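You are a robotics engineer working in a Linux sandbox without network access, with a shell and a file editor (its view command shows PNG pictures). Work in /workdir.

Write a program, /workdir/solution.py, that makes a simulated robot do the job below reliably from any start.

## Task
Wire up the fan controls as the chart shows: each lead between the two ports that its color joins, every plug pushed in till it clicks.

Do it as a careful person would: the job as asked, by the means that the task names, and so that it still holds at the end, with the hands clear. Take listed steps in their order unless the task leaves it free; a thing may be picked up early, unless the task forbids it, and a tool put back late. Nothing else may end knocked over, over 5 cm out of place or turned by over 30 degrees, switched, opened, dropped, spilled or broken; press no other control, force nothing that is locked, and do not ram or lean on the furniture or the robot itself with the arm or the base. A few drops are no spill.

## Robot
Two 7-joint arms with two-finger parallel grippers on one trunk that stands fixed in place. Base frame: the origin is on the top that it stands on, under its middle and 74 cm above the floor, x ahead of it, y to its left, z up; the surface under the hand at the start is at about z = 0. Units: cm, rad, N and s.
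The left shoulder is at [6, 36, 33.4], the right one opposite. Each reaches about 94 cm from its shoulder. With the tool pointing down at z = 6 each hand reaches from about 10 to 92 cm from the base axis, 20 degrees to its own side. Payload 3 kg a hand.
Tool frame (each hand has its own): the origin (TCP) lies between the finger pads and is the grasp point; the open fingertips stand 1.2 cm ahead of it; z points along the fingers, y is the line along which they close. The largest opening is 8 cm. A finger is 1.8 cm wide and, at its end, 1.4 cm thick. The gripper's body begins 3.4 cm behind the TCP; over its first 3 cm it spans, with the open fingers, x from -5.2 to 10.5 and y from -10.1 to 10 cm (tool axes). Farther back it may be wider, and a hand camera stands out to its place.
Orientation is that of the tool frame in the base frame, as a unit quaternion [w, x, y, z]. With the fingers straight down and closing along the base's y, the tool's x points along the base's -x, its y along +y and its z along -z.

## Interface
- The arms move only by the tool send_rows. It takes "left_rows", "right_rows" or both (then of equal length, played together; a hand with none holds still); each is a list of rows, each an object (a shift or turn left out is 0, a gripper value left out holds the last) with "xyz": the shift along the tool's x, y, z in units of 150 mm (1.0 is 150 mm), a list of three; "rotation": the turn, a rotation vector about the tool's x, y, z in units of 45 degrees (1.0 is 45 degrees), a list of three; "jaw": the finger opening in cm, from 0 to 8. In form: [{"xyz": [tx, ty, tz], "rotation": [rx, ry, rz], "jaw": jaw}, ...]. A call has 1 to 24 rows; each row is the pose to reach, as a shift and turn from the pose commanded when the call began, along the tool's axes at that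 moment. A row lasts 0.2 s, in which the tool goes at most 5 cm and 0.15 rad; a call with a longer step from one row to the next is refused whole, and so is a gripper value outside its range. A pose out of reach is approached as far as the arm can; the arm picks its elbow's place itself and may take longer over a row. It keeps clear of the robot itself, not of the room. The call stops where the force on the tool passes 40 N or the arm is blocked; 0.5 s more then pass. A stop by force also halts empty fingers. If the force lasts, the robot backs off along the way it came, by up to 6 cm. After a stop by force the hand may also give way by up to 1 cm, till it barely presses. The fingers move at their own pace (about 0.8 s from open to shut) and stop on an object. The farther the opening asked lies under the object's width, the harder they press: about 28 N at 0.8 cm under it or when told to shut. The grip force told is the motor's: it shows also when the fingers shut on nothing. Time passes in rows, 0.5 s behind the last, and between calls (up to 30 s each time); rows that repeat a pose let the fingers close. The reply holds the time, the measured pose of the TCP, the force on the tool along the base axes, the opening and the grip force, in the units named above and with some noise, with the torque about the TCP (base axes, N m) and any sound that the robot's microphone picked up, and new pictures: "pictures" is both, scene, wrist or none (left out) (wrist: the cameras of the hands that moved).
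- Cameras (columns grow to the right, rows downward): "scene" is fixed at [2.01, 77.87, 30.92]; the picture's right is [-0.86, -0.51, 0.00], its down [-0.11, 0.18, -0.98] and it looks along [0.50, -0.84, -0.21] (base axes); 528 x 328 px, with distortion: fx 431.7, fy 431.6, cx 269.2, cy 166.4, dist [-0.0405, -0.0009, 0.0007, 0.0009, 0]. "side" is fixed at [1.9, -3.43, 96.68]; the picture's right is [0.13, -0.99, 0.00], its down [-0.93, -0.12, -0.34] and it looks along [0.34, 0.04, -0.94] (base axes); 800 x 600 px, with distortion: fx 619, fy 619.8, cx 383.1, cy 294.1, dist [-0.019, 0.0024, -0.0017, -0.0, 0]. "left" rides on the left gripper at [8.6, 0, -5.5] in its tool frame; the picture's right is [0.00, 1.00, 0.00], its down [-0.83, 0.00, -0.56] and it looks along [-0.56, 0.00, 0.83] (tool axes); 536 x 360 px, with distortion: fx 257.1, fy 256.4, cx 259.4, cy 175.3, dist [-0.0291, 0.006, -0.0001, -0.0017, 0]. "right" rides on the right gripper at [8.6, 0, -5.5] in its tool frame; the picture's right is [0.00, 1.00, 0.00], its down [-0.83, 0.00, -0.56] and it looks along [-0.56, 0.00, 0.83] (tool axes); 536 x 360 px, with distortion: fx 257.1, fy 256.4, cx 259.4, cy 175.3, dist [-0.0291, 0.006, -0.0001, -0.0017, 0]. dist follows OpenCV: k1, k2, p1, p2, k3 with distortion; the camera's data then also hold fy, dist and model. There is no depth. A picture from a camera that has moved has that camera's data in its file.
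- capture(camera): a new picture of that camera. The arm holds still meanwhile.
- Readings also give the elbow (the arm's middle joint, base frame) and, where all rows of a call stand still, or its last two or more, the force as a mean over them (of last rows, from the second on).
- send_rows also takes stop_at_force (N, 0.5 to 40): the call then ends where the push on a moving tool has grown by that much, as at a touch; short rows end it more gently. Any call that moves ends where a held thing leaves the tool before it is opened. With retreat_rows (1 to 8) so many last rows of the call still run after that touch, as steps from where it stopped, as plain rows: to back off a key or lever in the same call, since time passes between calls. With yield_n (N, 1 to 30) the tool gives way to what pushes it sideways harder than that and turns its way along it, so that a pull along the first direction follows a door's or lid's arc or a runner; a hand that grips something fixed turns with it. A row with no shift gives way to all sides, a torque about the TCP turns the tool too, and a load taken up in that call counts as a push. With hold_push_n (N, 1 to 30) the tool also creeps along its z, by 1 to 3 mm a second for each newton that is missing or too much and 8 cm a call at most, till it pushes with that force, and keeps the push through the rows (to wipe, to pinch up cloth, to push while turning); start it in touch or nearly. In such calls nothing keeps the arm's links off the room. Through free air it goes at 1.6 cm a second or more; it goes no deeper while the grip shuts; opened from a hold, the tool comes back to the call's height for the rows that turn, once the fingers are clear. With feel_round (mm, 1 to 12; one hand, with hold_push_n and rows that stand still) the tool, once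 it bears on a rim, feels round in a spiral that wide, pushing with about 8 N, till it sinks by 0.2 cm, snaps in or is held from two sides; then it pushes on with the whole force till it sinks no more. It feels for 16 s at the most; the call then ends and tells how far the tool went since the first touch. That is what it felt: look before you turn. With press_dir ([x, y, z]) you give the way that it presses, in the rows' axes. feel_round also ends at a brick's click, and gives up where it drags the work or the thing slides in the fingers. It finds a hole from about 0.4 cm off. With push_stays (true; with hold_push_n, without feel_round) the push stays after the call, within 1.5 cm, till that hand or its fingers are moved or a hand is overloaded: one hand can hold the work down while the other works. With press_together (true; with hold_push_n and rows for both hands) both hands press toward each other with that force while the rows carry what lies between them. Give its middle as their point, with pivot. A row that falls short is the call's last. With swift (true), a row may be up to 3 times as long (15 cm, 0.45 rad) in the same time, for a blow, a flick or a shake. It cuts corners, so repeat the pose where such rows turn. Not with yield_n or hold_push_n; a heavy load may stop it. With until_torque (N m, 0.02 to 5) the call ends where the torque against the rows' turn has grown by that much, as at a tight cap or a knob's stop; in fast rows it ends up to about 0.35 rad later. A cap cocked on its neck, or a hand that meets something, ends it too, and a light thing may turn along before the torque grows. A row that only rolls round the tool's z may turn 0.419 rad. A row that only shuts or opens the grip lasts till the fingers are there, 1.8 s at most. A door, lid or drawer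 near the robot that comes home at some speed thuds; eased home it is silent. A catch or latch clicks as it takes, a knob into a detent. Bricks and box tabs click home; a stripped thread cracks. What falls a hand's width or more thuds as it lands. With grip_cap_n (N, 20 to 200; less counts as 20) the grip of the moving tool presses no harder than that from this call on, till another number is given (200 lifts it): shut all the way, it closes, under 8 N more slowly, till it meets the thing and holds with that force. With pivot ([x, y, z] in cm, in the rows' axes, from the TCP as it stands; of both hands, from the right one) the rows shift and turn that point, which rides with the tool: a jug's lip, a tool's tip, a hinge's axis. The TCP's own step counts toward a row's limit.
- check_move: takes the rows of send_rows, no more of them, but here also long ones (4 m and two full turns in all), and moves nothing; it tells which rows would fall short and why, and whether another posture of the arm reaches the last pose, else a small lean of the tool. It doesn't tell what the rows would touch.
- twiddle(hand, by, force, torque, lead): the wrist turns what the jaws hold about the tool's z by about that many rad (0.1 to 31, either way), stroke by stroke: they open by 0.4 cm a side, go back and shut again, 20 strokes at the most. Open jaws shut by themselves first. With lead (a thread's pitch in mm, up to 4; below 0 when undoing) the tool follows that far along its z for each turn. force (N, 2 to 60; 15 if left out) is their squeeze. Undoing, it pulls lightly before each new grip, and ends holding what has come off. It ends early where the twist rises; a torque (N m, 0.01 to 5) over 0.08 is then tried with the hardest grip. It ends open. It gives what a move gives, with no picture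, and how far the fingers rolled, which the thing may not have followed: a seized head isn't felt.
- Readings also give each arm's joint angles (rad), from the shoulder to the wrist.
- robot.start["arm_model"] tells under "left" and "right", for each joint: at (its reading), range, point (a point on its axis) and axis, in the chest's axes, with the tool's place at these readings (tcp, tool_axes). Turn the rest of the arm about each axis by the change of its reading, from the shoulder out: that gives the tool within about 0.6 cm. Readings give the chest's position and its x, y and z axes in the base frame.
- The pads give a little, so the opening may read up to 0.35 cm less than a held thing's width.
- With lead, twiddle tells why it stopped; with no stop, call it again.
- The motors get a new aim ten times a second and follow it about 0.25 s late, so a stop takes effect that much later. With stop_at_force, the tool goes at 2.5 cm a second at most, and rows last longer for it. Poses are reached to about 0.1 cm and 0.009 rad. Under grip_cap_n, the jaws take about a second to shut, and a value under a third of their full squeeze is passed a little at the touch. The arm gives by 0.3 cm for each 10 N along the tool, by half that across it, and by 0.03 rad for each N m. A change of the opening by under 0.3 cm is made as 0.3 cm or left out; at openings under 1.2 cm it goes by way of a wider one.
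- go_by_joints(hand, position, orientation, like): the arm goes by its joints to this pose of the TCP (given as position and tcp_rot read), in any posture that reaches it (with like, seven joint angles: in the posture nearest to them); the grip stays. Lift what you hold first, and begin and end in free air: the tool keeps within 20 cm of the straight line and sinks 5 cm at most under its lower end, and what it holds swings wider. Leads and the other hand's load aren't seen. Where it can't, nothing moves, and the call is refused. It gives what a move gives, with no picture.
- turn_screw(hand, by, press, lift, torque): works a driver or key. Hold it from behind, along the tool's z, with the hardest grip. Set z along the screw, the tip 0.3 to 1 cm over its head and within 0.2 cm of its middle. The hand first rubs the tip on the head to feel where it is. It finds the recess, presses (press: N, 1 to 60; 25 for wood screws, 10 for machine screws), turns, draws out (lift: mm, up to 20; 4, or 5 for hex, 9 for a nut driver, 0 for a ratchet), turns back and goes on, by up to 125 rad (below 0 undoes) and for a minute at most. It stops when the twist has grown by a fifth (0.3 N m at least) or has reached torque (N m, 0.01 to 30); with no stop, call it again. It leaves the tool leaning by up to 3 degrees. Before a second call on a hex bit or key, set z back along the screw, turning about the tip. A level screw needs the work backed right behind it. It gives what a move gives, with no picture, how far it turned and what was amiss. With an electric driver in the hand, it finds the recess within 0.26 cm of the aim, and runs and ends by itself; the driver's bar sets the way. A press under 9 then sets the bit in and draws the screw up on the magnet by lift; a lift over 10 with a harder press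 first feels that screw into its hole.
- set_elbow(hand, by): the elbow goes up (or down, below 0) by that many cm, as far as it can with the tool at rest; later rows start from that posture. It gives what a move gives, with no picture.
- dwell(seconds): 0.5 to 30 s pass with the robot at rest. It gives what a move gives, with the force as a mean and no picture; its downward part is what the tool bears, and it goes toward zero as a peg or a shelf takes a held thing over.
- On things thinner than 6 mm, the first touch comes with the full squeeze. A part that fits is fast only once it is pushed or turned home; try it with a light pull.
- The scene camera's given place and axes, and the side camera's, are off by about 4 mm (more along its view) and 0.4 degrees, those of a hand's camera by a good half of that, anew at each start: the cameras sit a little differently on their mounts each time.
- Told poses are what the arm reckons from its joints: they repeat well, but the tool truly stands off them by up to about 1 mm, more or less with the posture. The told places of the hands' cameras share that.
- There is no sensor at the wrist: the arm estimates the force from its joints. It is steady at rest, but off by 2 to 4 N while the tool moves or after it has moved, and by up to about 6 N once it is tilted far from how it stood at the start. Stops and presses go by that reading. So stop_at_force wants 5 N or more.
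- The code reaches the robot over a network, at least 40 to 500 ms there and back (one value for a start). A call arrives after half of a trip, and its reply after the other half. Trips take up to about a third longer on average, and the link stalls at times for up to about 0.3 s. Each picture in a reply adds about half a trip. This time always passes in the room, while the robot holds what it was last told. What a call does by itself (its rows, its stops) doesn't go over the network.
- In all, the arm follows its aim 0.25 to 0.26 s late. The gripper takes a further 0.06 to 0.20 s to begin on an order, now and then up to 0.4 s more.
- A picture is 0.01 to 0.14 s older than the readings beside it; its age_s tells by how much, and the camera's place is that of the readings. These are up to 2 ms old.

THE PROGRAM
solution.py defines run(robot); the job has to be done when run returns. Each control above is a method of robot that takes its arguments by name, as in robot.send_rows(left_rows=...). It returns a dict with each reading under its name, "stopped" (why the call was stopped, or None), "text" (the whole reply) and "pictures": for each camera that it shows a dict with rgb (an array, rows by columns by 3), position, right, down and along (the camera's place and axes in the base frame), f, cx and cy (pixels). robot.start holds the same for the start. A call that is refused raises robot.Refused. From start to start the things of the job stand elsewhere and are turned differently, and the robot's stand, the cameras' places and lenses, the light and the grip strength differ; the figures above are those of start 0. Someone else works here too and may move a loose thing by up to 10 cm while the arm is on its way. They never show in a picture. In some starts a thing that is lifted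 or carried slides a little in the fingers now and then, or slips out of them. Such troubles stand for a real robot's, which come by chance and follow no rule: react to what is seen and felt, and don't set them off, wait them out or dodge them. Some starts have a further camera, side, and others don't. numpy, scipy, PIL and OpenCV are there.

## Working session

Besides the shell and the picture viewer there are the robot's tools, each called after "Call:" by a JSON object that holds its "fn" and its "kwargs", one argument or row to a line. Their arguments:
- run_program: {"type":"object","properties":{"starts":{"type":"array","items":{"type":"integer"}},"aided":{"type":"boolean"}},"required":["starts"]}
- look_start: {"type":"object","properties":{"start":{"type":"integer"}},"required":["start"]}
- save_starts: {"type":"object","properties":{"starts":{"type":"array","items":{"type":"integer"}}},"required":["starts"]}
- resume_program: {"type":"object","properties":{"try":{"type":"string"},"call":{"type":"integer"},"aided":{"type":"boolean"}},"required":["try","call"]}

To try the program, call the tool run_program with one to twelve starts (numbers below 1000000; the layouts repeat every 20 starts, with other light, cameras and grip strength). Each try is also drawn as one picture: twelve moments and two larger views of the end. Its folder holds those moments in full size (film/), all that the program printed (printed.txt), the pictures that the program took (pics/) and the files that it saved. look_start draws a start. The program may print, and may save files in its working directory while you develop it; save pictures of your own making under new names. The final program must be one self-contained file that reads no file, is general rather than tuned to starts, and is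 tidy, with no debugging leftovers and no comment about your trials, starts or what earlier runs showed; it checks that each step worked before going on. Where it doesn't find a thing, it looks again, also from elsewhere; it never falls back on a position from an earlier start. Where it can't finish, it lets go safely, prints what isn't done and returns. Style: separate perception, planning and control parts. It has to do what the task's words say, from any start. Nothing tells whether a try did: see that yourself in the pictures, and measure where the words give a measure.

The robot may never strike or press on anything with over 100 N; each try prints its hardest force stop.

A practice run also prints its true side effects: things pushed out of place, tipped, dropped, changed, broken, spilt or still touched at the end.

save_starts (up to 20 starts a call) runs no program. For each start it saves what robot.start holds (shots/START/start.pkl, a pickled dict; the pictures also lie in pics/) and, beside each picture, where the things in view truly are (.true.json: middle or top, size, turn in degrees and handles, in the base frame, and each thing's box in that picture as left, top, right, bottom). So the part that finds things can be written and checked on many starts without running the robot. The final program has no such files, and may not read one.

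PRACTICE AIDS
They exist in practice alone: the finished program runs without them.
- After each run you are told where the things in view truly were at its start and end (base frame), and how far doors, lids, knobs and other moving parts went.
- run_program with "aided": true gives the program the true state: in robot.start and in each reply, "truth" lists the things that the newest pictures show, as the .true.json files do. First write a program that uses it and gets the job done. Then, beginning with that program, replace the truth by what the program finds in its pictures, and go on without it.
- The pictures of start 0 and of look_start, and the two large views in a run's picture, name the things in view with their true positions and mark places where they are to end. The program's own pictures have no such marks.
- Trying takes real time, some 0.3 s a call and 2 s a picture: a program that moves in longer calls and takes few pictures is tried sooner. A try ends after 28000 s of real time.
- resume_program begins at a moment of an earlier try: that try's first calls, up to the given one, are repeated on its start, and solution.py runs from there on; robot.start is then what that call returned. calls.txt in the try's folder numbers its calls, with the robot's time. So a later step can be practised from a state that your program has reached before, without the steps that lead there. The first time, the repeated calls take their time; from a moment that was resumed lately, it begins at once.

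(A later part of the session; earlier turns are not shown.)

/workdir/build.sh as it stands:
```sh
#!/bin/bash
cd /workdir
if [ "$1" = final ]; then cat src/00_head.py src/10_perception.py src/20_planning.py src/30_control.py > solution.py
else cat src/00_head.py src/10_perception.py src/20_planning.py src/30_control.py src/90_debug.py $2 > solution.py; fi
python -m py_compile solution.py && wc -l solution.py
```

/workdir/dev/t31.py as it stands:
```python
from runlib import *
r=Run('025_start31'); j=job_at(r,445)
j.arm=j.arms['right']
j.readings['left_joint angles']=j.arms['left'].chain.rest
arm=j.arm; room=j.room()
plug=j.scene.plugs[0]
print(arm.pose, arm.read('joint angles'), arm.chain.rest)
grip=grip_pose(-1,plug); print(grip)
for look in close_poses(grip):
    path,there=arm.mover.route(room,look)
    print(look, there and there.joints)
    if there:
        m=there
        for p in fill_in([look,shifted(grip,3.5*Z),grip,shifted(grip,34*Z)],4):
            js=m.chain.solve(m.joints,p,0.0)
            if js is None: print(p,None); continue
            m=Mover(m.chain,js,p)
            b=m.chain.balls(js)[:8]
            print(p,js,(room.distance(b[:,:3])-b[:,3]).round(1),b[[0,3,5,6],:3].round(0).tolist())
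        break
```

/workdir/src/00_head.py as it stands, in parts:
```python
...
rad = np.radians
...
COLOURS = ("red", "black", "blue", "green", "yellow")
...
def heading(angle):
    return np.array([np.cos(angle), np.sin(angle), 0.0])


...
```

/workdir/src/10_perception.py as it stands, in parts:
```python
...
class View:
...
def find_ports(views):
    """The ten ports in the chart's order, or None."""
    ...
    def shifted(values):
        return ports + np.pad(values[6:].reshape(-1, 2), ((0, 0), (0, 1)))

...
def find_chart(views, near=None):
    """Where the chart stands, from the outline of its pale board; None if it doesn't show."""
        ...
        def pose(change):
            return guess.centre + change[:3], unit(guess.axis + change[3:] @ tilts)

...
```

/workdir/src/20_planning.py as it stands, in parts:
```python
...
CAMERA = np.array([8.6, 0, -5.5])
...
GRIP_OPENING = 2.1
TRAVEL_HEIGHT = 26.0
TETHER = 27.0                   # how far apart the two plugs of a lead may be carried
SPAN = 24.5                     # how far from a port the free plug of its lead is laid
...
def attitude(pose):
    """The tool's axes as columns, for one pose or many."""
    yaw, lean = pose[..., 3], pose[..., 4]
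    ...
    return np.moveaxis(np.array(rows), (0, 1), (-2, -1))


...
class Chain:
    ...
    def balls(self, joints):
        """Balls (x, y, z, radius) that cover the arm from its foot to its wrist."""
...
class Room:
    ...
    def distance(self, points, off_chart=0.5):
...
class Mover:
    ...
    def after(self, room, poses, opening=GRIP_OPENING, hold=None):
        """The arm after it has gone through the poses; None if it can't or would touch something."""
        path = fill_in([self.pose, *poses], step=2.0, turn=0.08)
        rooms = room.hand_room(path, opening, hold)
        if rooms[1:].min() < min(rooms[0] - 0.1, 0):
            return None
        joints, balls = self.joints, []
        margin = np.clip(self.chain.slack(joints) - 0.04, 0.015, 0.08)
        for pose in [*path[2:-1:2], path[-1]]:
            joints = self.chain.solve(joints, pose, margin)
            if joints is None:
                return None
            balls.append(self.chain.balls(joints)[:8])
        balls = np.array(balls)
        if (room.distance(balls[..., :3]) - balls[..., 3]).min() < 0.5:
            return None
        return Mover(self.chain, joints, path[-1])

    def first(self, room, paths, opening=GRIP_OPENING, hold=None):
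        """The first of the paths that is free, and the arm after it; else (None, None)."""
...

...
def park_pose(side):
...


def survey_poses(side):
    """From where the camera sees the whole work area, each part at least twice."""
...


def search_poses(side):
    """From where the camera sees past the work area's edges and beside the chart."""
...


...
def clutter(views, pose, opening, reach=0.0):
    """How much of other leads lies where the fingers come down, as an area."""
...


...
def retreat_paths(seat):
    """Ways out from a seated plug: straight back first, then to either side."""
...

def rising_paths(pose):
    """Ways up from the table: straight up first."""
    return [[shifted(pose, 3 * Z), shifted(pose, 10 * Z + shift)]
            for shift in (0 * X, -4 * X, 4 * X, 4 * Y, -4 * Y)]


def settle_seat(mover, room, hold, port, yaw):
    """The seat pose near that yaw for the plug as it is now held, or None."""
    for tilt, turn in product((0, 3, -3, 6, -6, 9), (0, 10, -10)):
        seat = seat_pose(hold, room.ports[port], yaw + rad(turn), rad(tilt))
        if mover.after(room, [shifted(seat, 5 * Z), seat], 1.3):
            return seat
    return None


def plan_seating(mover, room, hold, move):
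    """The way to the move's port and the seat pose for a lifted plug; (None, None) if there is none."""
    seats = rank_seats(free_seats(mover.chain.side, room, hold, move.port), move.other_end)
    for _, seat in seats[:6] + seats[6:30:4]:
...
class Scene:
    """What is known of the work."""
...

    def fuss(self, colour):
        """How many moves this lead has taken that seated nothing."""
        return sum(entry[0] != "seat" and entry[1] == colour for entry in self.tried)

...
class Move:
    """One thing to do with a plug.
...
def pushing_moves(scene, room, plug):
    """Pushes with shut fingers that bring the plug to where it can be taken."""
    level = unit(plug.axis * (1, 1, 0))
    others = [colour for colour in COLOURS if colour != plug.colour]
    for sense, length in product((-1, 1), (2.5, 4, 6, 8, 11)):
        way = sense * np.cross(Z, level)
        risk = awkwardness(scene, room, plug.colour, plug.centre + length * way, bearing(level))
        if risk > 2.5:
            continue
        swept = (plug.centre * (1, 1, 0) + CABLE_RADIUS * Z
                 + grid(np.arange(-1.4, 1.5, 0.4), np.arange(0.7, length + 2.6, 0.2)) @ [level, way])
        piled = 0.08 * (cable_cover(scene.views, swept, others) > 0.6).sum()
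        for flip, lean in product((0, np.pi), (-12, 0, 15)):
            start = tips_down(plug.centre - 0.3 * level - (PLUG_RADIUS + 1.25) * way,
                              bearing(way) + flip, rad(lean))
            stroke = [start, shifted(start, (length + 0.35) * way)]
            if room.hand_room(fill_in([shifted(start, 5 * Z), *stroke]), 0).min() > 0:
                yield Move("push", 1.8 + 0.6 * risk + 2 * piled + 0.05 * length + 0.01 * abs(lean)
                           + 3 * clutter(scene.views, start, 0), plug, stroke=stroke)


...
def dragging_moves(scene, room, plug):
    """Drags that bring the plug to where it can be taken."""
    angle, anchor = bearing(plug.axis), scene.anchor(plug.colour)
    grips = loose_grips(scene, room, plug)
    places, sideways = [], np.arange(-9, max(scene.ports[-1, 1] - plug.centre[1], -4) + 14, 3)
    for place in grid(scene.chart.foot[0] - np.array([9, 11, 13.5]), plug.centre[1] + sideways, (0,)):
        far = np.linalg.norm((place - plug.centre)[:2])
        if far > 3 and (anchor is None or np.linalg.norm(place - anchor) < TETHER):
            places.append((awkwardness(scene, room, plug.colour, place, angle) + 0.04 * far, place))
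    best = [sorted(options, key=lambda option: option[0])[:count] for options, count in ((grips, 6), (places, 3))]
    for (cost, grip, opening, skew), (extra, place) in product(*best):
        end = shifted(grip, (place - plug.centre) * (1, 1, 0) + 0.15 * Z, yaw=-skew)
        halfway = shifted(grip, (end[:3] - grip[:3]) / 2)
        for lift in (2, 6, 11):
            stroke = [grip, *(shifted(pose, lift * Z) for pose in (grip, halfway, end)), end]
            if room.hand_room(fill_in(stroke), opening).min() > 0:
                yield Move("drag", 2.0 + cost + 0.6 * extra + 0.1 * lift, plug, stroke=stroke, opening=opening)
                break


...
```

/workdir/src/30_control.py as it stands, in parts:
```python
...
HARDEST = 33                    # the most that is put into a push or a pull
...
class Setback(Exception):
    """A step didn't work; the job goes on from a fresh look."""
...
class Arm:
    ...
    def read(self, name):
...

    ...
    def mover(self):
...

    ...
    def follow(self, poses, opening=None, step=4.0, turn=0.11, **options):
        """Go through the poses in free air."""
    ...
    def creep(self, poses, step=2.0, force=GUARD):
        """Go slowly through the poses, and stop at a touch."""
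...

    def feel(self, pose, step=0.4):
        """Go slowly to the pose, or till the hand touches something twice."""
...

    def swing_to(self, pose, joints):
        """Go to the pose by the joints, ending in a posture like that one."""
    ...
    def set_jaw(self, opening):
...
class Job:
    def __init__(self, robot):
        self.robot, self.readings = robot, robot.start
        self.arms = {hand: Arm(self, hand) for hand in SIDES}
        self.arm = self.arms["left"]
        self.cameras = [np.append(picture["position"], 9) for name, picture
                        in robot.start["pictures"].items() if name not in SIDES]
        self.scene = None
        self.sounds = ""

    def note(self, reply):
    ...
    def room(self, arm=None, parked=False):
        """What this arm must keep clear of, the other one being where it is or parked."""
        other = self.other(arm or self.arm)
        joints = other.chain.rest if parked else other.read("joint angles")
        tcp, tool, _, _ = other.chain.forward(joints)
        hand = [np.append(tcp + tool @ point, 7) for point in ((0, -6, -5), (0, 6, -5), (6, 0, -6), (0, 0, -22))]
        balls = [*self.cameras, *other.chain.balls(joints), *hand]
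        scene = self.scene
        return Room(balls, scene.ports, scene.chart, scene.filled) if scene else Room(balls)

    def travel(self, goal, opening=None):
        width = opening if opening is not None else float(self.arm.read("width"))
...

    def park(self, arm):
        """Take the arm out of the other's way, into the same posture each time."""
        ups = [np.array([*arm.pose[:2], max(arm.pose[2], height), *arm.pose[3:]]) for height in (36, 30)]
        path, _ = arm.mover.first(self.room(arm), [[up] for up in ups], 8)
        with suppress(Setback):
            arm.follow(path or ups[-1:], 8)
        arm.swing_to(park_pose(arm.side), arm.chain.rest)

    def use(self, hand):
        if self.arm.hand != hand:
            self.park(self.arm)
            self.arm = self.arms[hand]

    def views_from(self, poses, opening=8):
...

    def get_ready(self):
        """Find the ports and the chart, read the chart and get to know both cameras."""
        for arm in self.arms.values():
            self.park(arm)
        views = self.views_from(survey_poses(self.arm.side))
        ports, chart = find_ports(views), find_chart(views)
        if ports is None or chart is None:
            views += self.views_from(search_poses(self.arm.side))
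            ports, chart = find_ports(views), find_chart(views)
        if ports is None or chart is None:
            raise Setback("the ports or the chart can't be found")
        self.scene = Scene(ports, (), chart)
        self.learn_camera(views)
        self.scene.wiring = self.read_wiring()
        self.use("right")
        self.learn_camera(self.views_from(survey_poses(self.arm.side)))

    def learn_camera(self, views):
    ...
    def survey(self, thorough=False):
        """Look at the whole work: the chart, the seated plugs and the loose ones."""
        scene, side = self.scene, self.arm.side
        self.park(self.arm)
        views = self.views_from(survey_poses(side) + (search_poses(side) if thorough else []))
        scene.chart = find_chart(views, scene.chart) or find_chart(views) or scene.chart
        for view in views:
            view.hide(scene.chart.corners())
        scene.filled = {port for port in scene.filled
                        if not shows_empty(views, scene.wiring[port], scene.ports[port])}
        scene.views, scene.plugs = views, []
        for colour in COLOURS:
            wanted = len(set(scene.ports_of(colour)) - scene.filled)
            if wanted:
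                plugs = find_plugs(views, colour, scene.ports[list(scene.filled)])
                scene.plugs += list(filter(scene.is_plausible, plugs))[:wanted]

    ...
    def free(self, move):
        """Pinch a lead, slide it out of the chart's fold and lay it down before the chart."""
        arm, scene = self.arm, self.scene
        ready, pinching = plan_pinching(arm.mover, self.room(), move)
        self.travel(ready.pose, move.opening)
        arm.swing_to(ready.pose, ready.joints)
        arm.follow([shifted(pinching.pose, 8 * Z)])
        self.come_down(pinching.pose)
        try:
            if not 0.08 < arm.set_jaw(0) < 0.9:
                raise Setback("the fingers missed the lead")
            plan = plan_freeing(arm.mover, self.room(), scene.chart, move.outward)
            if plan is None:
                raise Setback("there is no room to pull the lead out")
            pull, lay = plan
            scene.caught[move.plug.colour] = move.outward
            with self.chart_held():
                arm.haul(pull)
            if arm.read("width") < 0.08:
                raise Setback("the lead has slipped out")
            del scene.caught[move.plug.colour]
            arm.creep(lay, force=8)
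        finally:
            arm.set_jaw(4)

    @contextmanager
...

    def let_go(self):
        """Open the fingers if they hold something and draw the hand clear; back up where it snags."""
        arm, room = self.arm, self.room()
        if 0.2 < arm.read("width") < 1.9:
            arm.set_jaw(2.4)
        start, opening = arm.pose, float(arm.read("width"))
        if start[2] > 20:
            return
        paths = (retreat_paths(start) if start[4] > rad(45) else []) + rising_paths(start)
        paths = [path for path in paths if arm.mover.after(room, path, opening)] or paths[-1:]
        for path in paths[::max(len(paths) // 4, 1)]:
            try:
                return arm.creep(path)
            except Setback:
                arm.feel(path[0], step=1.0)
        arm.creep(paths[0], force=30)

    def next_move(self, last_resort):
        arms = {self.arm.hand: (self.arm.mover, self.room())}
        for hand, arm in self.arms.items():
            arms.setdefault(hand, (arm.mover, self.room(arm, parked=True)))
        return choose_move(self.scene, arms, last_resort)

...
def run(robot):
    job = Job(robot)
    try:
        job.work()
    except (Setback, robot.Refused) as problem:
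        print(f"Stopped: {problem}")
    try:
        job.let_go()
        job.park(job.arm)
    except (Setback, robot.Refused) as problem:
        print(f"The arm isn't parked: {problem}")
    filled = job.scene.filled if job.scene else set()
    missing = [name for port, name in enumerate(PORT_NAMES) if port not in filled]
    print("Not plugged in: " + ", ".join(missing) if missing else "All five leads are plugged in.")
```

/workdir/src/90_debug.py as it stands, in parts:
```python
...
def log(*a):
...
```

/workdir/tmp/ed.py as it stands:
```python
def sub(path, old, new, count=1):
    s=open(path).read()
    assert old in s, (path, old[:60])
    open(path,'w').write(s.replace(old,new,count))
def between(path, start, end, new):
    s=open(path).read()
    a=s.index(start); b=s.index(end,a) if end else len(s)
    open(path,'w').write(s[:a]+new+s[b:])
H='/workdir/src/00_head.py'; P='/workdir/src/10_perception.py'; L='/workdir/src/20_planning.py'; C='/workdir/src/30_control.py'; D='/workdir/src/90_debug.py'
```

View /workdir/runs/025_start31/film/09_1028s.png

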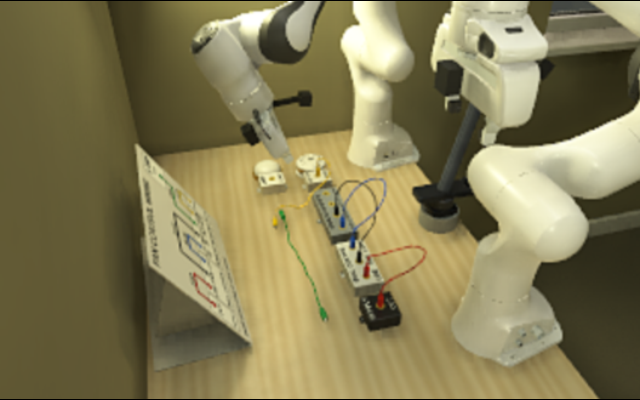

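```bash
cd /workdir/dev; sed -i 's/plug=j.scene.plugs\[0\]/plug=[p for p in j.scene.plugs if p.colour=="yellow"][0]/' t31.py; python t31.py
```

```text
[ 20.97 -38.99  51.99   0.     0.  ] [-0.02 -1.23 -0.06  2.45 -0.06  1.92 -0.06] [-0.01 -1.23 -0.06  2.45 -0.06  1.92 -0.06]
[ 40.96 -10.59   1.45   1.39  -0.31]
[41.84 -5.75 10.73  1.39  0.38] [ 0.41  0.33  0.35  2.26 -0.42  0.94 -0.31]
[41.84 -5.75 10.73  1.39  0.38] [ 0.41  0.33  0.35  2.26 -0.42  0.94 -0.31] [22.6 19.4 20.1 20.9 24.  23.4 18.2 17.7] [[39.0, -5.0, 33.0], [29.0, -10.0, 47.0], [29.0, -19.0, 59.0], [18.0, -23.0, 61.0]]
[41.71 -6.44  9.91  1.39  0.28] [ 0.37  0.3   0.35  2.35 -0.4   0.78 -0.34] [21.6 18.6 20.1 21.1 24.4 23.9 18.6 16.7] [[38.0, -8.0, 32.0], [29.0, -12.0, 46.0], [28.0, -20.0, 59.0], [18.0, -24.0, 62.0]]
[41.59 -7.13  9.08  1.39  0.18] [ 0.33  0.28  0.36  2.42 -0.37  0.63 -0.39] [20.4 17.5 20.3 21.6 25.  24.6 19.2 15.8] [[38.0, -11.0, 31.0], [28.0, -14.0, 46.0], [29.0, -21.0, 59.0], [18.0, -25.0, 62.0]]
[41.46 -7.82  8.26  1.39  0.08] [ 0.28  0.27  0.36  2.5  -0.34  0.48 -0.45] [19.4 16.4 20.5 22.1 25.7 25.1 19.9 15. ] [[37.0, -13.0, 30.0], [28.0, -15.0, 45.0], [29.0, -22.0, 58.0], [18.0, -26.0, 62.0]]
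[41.33 -8.51  7.43  1.39 -0.01] [ 0.22  0.28  0.38  2.56 -0.29  0.32 -0.52] [18.2 15.4 20.9 22.8 26.1 24.  20.7 14.2] [[36.0, -16.0, 28.0], [28.0, -17.0, 44.0], [29.0, -23.0, 57.0], [19.0, -26.0, 62.0]]
[41.21 -9.2   6.61  1.39 -0.11] [ 0.13  0.3   0.43  2.62 -0.23  0.17 -0.62] [15.6 14.6 21.5 23.7 24.6 22.8 20.  13.2] [[34.0, -18.0, 26.0], [29.0, -18.0, 43.0], [30.0, -25.0, 56.0], [20.0, -27.0, 62.0]]
[41.08 -9.89  5.78  1.39 -0.21] [-0.    0.35  0.53  2.67 -0.18  0.03 -0.73] [13.2 13.9 22.4 25.1 22.7 20.9 18.5 11.6] [[33.0, -19.0, 25.0], [29.0, -20.0, 42.0], [31.0, -27.0, 55.0], [22.0, -28.0, 61.0]]
[ 40.96 -10.59   4.95   1.39  -0.31] [-0.16  0.43  0.62  2.7  -0.18 -0.1  -0.82] [10.8 13.4 22.8 26.8 20.3 18.3 16.3  9.2] [[32.0, -21.0, 23.0], [30.0, -22.0, 40.0], [33.0, -29.0, 53.0], [24.0, -31.0, 60.0]]
[ 40.96 -10.59   1.45   1.39  -0.31] [-0.01  0.54  0.47  2.66 -0.18 -0.18 -0.84] [ 7.7 10.4 19.8 24.3 21.4 19.8 18.1 10.9] [[32.0, -21.0, 19.0], [31.0, -21.0, 37.0], [35.0, -28.0, 49.0], [27.0, -29.0, 58.0]]
[ 40.96 -10.59   5.23   1.39  -0.31] [-0.17  0.43  0.63  2.7  -0.2  -0.09 -0.8 ] [11.1 13.6 22.9 26.6 20.1 18.  16.1  8.9] [[33.0, -22.0, 23.0], [30.0, -22.0, 41.0], [33.0, -29.0, 53.0], [24.0, -31.0, 60.0]]
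[ 40.96 -10.59   9.01   1.39  -0.31] [-0.45  0.34  0.91  2.73 -0.2   0.02 -0.78] [14.6 16.9 23.5 25.4 18.6 16.1 13.8  6.8] [[33.0, -22.0, 27.0], [29.0, -23.0, 44.0], [31.0, -31.0, 56.0], [21.0, -33.0, 63.0]]
[ 40.96 -10.59  12.79   1.39  -0.31] [-0.85  0.28  1.33  2.75 -0.16  0.13 -0.79] [18.2 20.6 23.  24.6 17.4 14.4 11.7  4.8] [[33.0, -22.0, 31.0], [27.0, -24.0, 47.0], [28.0, -33.0, 59.0], [17.0, -35.0, 64.0]]
[ 40.96 -10.59  16.57   1.39  -0.31] [-1.29  0.29  1.78  2.76 -0.13  0.25 -0.79] [21.9 21.9 22.6 23.6 16.1 12.7  9.6  2.9] [[33.0, -22.0, 34.0], [25.0, -25.0, 50.0], [25.0, -35.0, 61.0], [14.0, -37.0, 65.0]]
[ 40.96 -10.59  20.34   1.39  -0.31] [-1.57  0.36  2.06  2.74 -0.2   0.38 -0.72] [25.4 22.2 22.8 21.7 14.  10.   6.8  0.2] [[33.0, -22.0, 38.0], [24.0, -27.0, 53.0], [22.0, -38.0, 63.0], [11.0, -40.0, 66.0]]
[ 40.96 -10.59  24.12   1.39  -0.31] [-1.69  0.46  2.2   2.72 -0.26  0.51 -0.65] [26.  22.6 23.3 19.8 11.8  7.2  3.9 -2.5] [[33.0, -22.0, 42.0], [23.0, -29.0, 55.0], [21.0, -40.0, 64.0], [9.0, -43.0, 65.0]]
[ 40.96 -10.59  27.9    1.39  -0.31] [-1.75  0.54  2.29  2.68 -0.29  0.64 -0.61] [25.8 22.9 23.7 18.3 10.   4.9  1.5 -4.5] [[34.0, -23.0, 45.0], [22.0, -30.0, 57.0], [19.0, -43.0, 64.0], [8.0, -46.0, 65.0]]
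[ 40.96 -10.59  31.68   1.39  -0.31] [-1.78  0.61  2.35  2.62 -0.29  0.75 -0.58] [25.6 23.1 23.9 17.2  8.7  3.2 -0.3 -6. ] [[34.0, -23.0, 49.0], [22.0, -31.0, 59.0], [18.0, -44.0, 65.0], [7.0, -47.0, 64.0]]
[ 40.96 -10.59  35.45   1.39  -0.31] [-1.8   0.66  2.41  2.57 -0.29  0.87 -0.56] [25.3 23.2 24.2 16.1  7.5  1.7 -1.7 -7.2] [[34.0, -23.0, 53.0], [21.0, -32.0, 61.0], [17.0, -46.0, 66.0], [6.0, -49.0, 64.0]]
```

```bash
cd /workdir; cp -r src tmp/src_v19; cd tmp; cat > e1.py <<'E'
from ed import *
# arm balls: per-ball tolerance for a start that is already close
sub(L,'''        joints, balls = self.joints, []
        margin''','''        joints, balls = self.joints, [self.chain.balls(self.joints)[:8]]
        margin''')
sub(L,'''        if (room.distance(balls[..., :3]) - balls[..., 3]).min() < 0.5:
            return None
''','''        gaps = room.distance(balls[..., :3]) - balls[..., 3]
        if np.any(gaps < np.minimum(gaps[0] - 0.3, 0.5)):
            return None
''')
sub(C,'np.append(picture["position"], 9)','np.append(picture["position"], 5)')
sub(L,'''TRAVEL_HEIGHT = 26.0
''','''CLEAR_HEIGHT = 22.0             # from here up no finished lead can catch on the hand
TRAVEL_HEIGHT = 26.0
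''')
between(L,'def rising_paths(pose):','def settle_seat','''def rising_paths(pose):
    """Ways up from the table: straight up first, then ways that draw the camera from under a lead."""
    away, left = heading(pose[3]), heading(pose[3] + np.pi / 2)
    low, paths = shifted(pose, 3 * Z), []
    for back, aside, turn in ((0, 0, 0), (7, 0, 0), (4, 0, 50), (4, 0, -50), (3, 6, 0), (3, -6, 0), (-4, 0, 0)):
        moved = shifted(low, back * away + aside * left, rad(turn))
        top = np.array([*moved[:2], max(CLEAR_HEIGHT + 1, moved[2]), moved[3], max(pose[4], rad(12))])
        paths.append([low, moved, np.array([*(0.6 * moved + 0.4 * top)[:4], moved[4]]), top])
    return paths


def parking_paths(pose):
    """Ways to a height from which the arm may swing freely."""
    return [[np.array([*pose[:2], max(pose[2], height), part * pose[3], max(pose[4], lean)])]
            for part, lean in ((1, 0), (1, rad(25)), (0.6, rad(10))) for height in (36, 30)]


''')
between(C,'    def park(self, arm):','    def use(self','''    def park(self, arm):
        """Take the arm out of the other's way, into the same posture each time."""
        self.let_go(arm)
        path, _ = arm.mover.first(self.room(arm), parking_paths(arm.pose), 8)
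        with suppress(Setback):
            arm.follow(path or [arm.pose], 8)
        arm.swing_to(park_pose(arm.side), arm.chain.rest)

''')
between(C,'    def let_go(self):','    def next_move','''    def let_go(self, arm):
        """Open the fingers if they hold something and draw the hand clear; back up where it snags."""
        if 0.2 < arm.read("width") < 1.9:
            arm.set_jaw(2.4)
        start, opening, room = arm.pose, float(arm.read("width")), self.room(arm)
        if start[2] > CLEAR_HEIGHT:
            return
        paths = (retreat_paths(start) if start[4] > rad(45) else []) + rising_paths(start)
        paths = [path for path in paths if arm.mover.after(room, path, opening)] or paths[:1]
        for path in paths[::max(len(paths) // 5, 1)]:
            try:
                return arm.creep(path)
            except Setback:
                arm.feel(np.array([*arm.pose[:2], path[0][2], *arm.pose[3:]]), step=1.0)
        arm.creep(paths[0], force=HARDEST)

''')
sub(C,'''        finally:
            self.let_go()
''','''        finally:
            self.let_go(self.arm)
''')
sub(C,'''        job.let_go()
''','')
sub(C,'''    def get_ready(self):''','''    def overview(self, thorough=False):
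        side = self.arm.side
        views = self.views_from(survey_poses(side) + (search_poses(side) if thorough else []))
        if len(views) < 2:
            raise Setback(f"the {self.arm.hand} arm can't get to where it sees the work")
        return views

    def get_ready(self):''')
between(C,'''        views = self.views_from(survey_poses(self.arm.side))
        ports, chart''','        self.scene = Scene(','''        for thorough in (False, True):
            views = self.overview(thorough)
            ports, chart = find_ports(views), find_chart(views)
            if ports is not None and chart is not None:
                break
        else:
            raise Setback("the ports or the chart can't be found")
''')
sub(C,'self.learn_camera(self.views_from(survey_poses(self.arm.side)))','self.learn_camera(self.overview())')
sub(C,'''        scene, side = self.scene, self.arm.side
        self.park(self.arm)
        views = self.views_from(survey_poses(side) + (search_poses(side) if thorough else []))
''','''        scene = self.scene
        self.park(self.arm)
        views = self.overview(thorough)
''')
# soft cost for strokes that bring the camera under a finished lead
sub(L,'''    def fuss(self, colour):''','''    def snag_risk(self, poses):
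        """How far the hand's camera comes under the arch of a finished lead."""
        cameras, risk = np.array([pose[:3] + attitude(pose) @ CAMERA for pose in poses]), 0.0
        for ports in map(self.ports_of, COLOURS):
            if self.filled.issuperset(ports):
                arch = np.linspace(*self.ports[ports], 12)
                risk = max(risk, 6 - np.linalg.norm((cameras[:, None] - arch)[..., :2], axis=-1).min())
        return risk

    def fuss(self, colour):''')
sub(L,'''                yield Move("push", 1.8 + 0.6 * risk + 2 * piled + 0.05 * length + 0.01 * abs(lean)
                           + 3 * clutter(scene.views, start, 0), plug, stroke=stroke)''','''                cost = 1.8 + 0.6 * risk + 2 * piled + 0.05 * length + 0.01 * abs(lean)
                yield Move("push", cost + 3 * clutter(scene.views, start, 0) + 0.4 * scene.snag_risk(stroke),
                           plug, stroke=stroke)''')
sub(L,'''                yield Move("drag", 2.0 + cost + 0.6 * extra + 0.1 * lift, plug, stroke=stroke, opening=opening)''','''                yield Move("drag", 2.0 + cost + 0.6 * extra + 0.1 * lift + 0.4 * scene.snag_risk(stroke),
                           plug, stroke=stroke, opening=opening)''')
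E
python e1.py; cd ..; ./build.sh; cd dev; cat tp2.py; python tp2.py 025_start29 390; python tp2.py 025_start31 445
```

```text
2107 solution.py
from runlib import *
def ms(m): return m and f"{m.hand} {m.kind} {m.cost:.1f} {m.plug.colour} {m.plug.centre[:2].round(1)} {np.degrees(bearing(m.plug.axis)):.0f} "+(f"by {(m.stroke[-1]-m.stroke[0])[:2].round(1)} yl {np.degrees(m.stroke[0][3:]).round()} op {m.opening:.1f}" if m.stroke else f"port {m.port} end {m.other_end[:2].round(1)}")
if __name__=='__main__':
  for name in sys.argv[1].split(','):
    r=Run(name); S=sorted(r.states)
    for c in ([S[int(a)] if abs(int(a))<25 else int(a) for a in sys.argv[2:]] or S[:1]):
        j=job_at(r,c); j.scene.tried=[t for t in j.scene.tried if t[0]!='take']; t=time.time(); m=j.next_move(False)
        print(name,c,sorted(j.scene.filled),'%.1fs'%(time.time()-t), ms(m),flush=True)
025_start29 390 [0, 1, 3, 4, 6, 7, 8, 9] 2.6s right push 6.9 black [49.6 21. ] 87 by [-8.3  0.4] yl [357. -12.] op 0.0
025_start31 445 [0, 1, 2, 3, 4, 5, 8] 4.6s right seat -5.7 yellow [41.1 -9.9] 80 port 7 end [ 26.  -24.5]
```

```bash
cd /workdir; cat dev/mkresume.py; sed -n 388,400p runs/025_start29/calls.txt
```

```text
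from runlib import *
import base64, zlib
out={}
for a in sys.argv[1:]:
    name,c=a.split(':'); r=Run(name); c=min(r.states,key=lambda k:abs(k-int(c))); st=r.states[c]
    cams={p['hand']:(p['mount'],p['args'][3]) for p in r.d['pics'] if p['mount'] is not None}
    out[round(st['readings']['right_position'][0]+st['ports'].sum(),2)]=dict(start=r.d['start'],state=st,cams=cams,name=name,call=c)
    print(name,c,file=sys.stderr)
blob=base64.b64encode(zlib.compress(pickle.dumps(list(out.values()))))
print(f'''
import base64, zlib
_RES = pickle.loads(zlib.decompress(base64.b64decode({blob!r})))
def _ready(j):
    d = _PICK[0]; st = d["state"]; j.readings = dict(j.readings); j.readings.update(st["readings"]); j.arm = j.arms[st["hand"]]
    for h, (m, t) in d["cams"].items(): j.arms[h].mount, j.arms[h].tint = m, t
    j.scene = Scene(st["ports"], st["wiring"], Chart(*st["chart"]), set(st["filled"]), [], [], st["setbacks"])
    log("RESUMED", d["name"], d["call"])
Job.get_ready = _ready
_PICK = [None]; _run0 = run
def run(robot):
    rep = robot.dwell(seconds=0.5); p = np.array(robot.capture(camera="scene")["pictures"]["scene"]["position"])
    d = _PICK[0] = min(_RES, key=lambda d: np.linalg.norm(d["start"]["pictures"]["scene"]["position"] - p))
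    class R:
        start = dict(d["start"]); Refused = robot.Refused
        def __getattr__(s, n): return getattr(robot, n)
    _run0(R())
''')
388 1095.7 s capture
389 1098.3 s send_rows
390 1098.7 s capture
391 1107.7 s send_rows
392 1108.1 s capture
393 1112.2 s send_rows
394 1114.4 s send_rows
395 1118.7 s send_rows
396 1119.8 s send_rows
397 1124.8 s send_rows
398 1127.1 s send_rows
399 1128.8 s go_by_joints
400 1132.0 s send_rows
```

```bash
cd /workdir; grep -n "CLEAR_HEIGHT\|snag_risk" src/*.py | cut -c1-140; cd dev; python mkresume.py 025_start29:390 > ../tmp/resume.py; cd ..; cat >> tmp/resume.py <<'E'
def _work(j):
    r = j.robot.dwell(seconds=0.5); keep = dict(r)
    j.get_ready(); j.note(keep); log("at", j.arm.pose)
    j.park(j.arm); j.survey()
Job.work = _work
E
./build.sh x tmp/resume.py
```

```text
src/20_planning.py:15:CLEAR_HEIGHT = 22.0             # from here up no finished lead can catch on the hand
src/20_planning.py:393:        top = np.array([*moved[:2], max(CLEAR_HEIGHT + 1, moved[2]), moved[3], max(pose[4], rad(12))])
src/20_planning.py:495:    def snag_risk(self, poses):
src/20_planning.py:635:                yield Move("push", cost + 3 * clutter(scene.views, start, 0) + 0.4 * scene.snag_risk(stroke),
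src/20_planning.py:668:                yield Move("drag", 2.0 + cost + 0.6 * extra + 0.1 * lift + 0.4 * scene.snag_risk(stroke),
src/30_control.py:441:        if start[2] > CLEAR_HEIGHT:
2130 solution.py025_start29 390
```

Call:
{"fn": "resume_program", "kwargs": {
  "try": "025_start29",
  "call": 396,
  "aided": true
}}

```text
start 29: the program ran to its end; ended at 1169 s after 18 calls; force stops 0; side effects: none; picture: runs/026_start29/film.png
truly, at the start (base frame, cm): blue lead middle [34.8, 0.9, 0.3]; blue plug middle [35.1, 19.0, 0.6], turned 0.0 degrees; blue plug middle [34.5, -17.3, 0.6], turned 178.0 degrees; green lead middle [38.6, 1.3, 0.3]; green plug middle [40.6, 19.3, 0.6], turned 168.0 degrees; green plug middle [38.5, -16.8, 0.6], turned 1.0 degrees; red lead middle [39.0, 9.0, 0.8]; red plug middle [35.4, 26.3, 0.8], turned -164.0 degrees; red plug middle [42.3, -8.4, 0.6], turned 0.0 degrees; yellow lead middle [45.7, 7.6, 0.3]; yellow plug middle [45.9, 25.7, 0.6], turned 179.0 degrees; yellow plug middle [45.7, -10.6, 0.6], turned 0.0 degrees; black lead middle [49.3, 2.9, 0.3]; black plug middle [49.6, 21.0, 0.6], turned 179.0 degrees; black plug middle [49.2, -15.3, 0.6], turned 0.0 degrees; wiring chart middle [63.0, -1.0, 13.3], turned -87.0 degrees
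truly, at the end (base frame, cm): blue lead middle [22.0, 5.6, 12.5]; blue plug middle [26.0, 7.5, 4.7], turned -133.0 degrees; blue plug middle [26.0, -0.5, 4.7], turned -33.0 degrees; green lead middle [33.7, -15.2, 10.8]; green plug middle [38.8, -26.4, 4.8], turned -170.0 degrees; green plug middle [26.1, -10.5, 4.8], turned -16.0 degrees; red lead middle [22.0, 24.0, 12.3]; red plug middle [26.0, 26.5, 4.7], turned -174.0 degrees; red plug middle [26.0, 17.5, 4.7], turned 2.0 degrees; yellow lead middle [20.7, -21.4, 6.9]; yellow plug middle [26.0, -24.5, 4.7], turned -158.0 degrees; yellow plug middle [25.9, -15.5, 4.8], turned 116.0 degrees; black lead middle [47.1, 3.1, 0.3]; black plug middle [49.4, 21.0, 0.7], turned 1.0 degrees; black plug middle [40.8, -13.7, 0.6], turned 152.0 degrees
[16] Not plugged in: wall FAN, receiver FAN IN
real 35 s, cpu 4 s
```

```bash
cd /workdir; cut -c1-200 runs/026_start29/dbg.txt | head -12; ./build.sh
```

```text
[1] RESUMED 025_start29 390
[1] at [ 42.82 -14.92   1.8   -0.02  -0.21]
[2]    heard None stopped stopped in row 8 (right hand): the force on the tool changed by as much as was asked; the commanded pose now lies on the row's line, as far along as t
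[2]    stop at [ 42.89 -15.04  12.39] [ -1. -12.] force [-0.9  1.4 -0.7] -> [ 1.1 -0.4 -5.1] guard 12
[14] SURVEY right t=1161 cpu 2.5 filled [0, 1, 3, 4, 6, 7, 8, 9] chart [53.49 -1.45] 2.8 views [10, 12, 14]
[14]     black [49.35 20.99  0.59] yaw 92 dip -13 m 0.83
[14]     black [ 40.75 -13.81   0.34] yaw -116 dip -4 m 0.74
[14]     seated: [('blu', [26.0, 7.5, 4.7], 1), ('blu', [26.0, -0.5, 4.7], 1), ('gre', [38.8, -26.4, 4.8], 4), ('gre', [26.1, -10.5, 4.8], 3), ('red', [26.0, 26.5, 4.7], 0), ('red', [26.0, 17.5, 4.7],
[16] PRINT Not plugged in: wall FAN, receiver FAN IN
[16] END [('blu', [26.0, 7.5, 4.7]), ('blu', [26.0, -0.5, 4.7]), ('gre', [38.8, -26.4, 4.8]), ('gre', [26.1, -10.5, 4.8]), ('red', [26.0, 26.5, 4.7]), ('red', [26.0, 17.5, 4.7]), ('yel', [26.0, -24.5,
2107 solution.py
```

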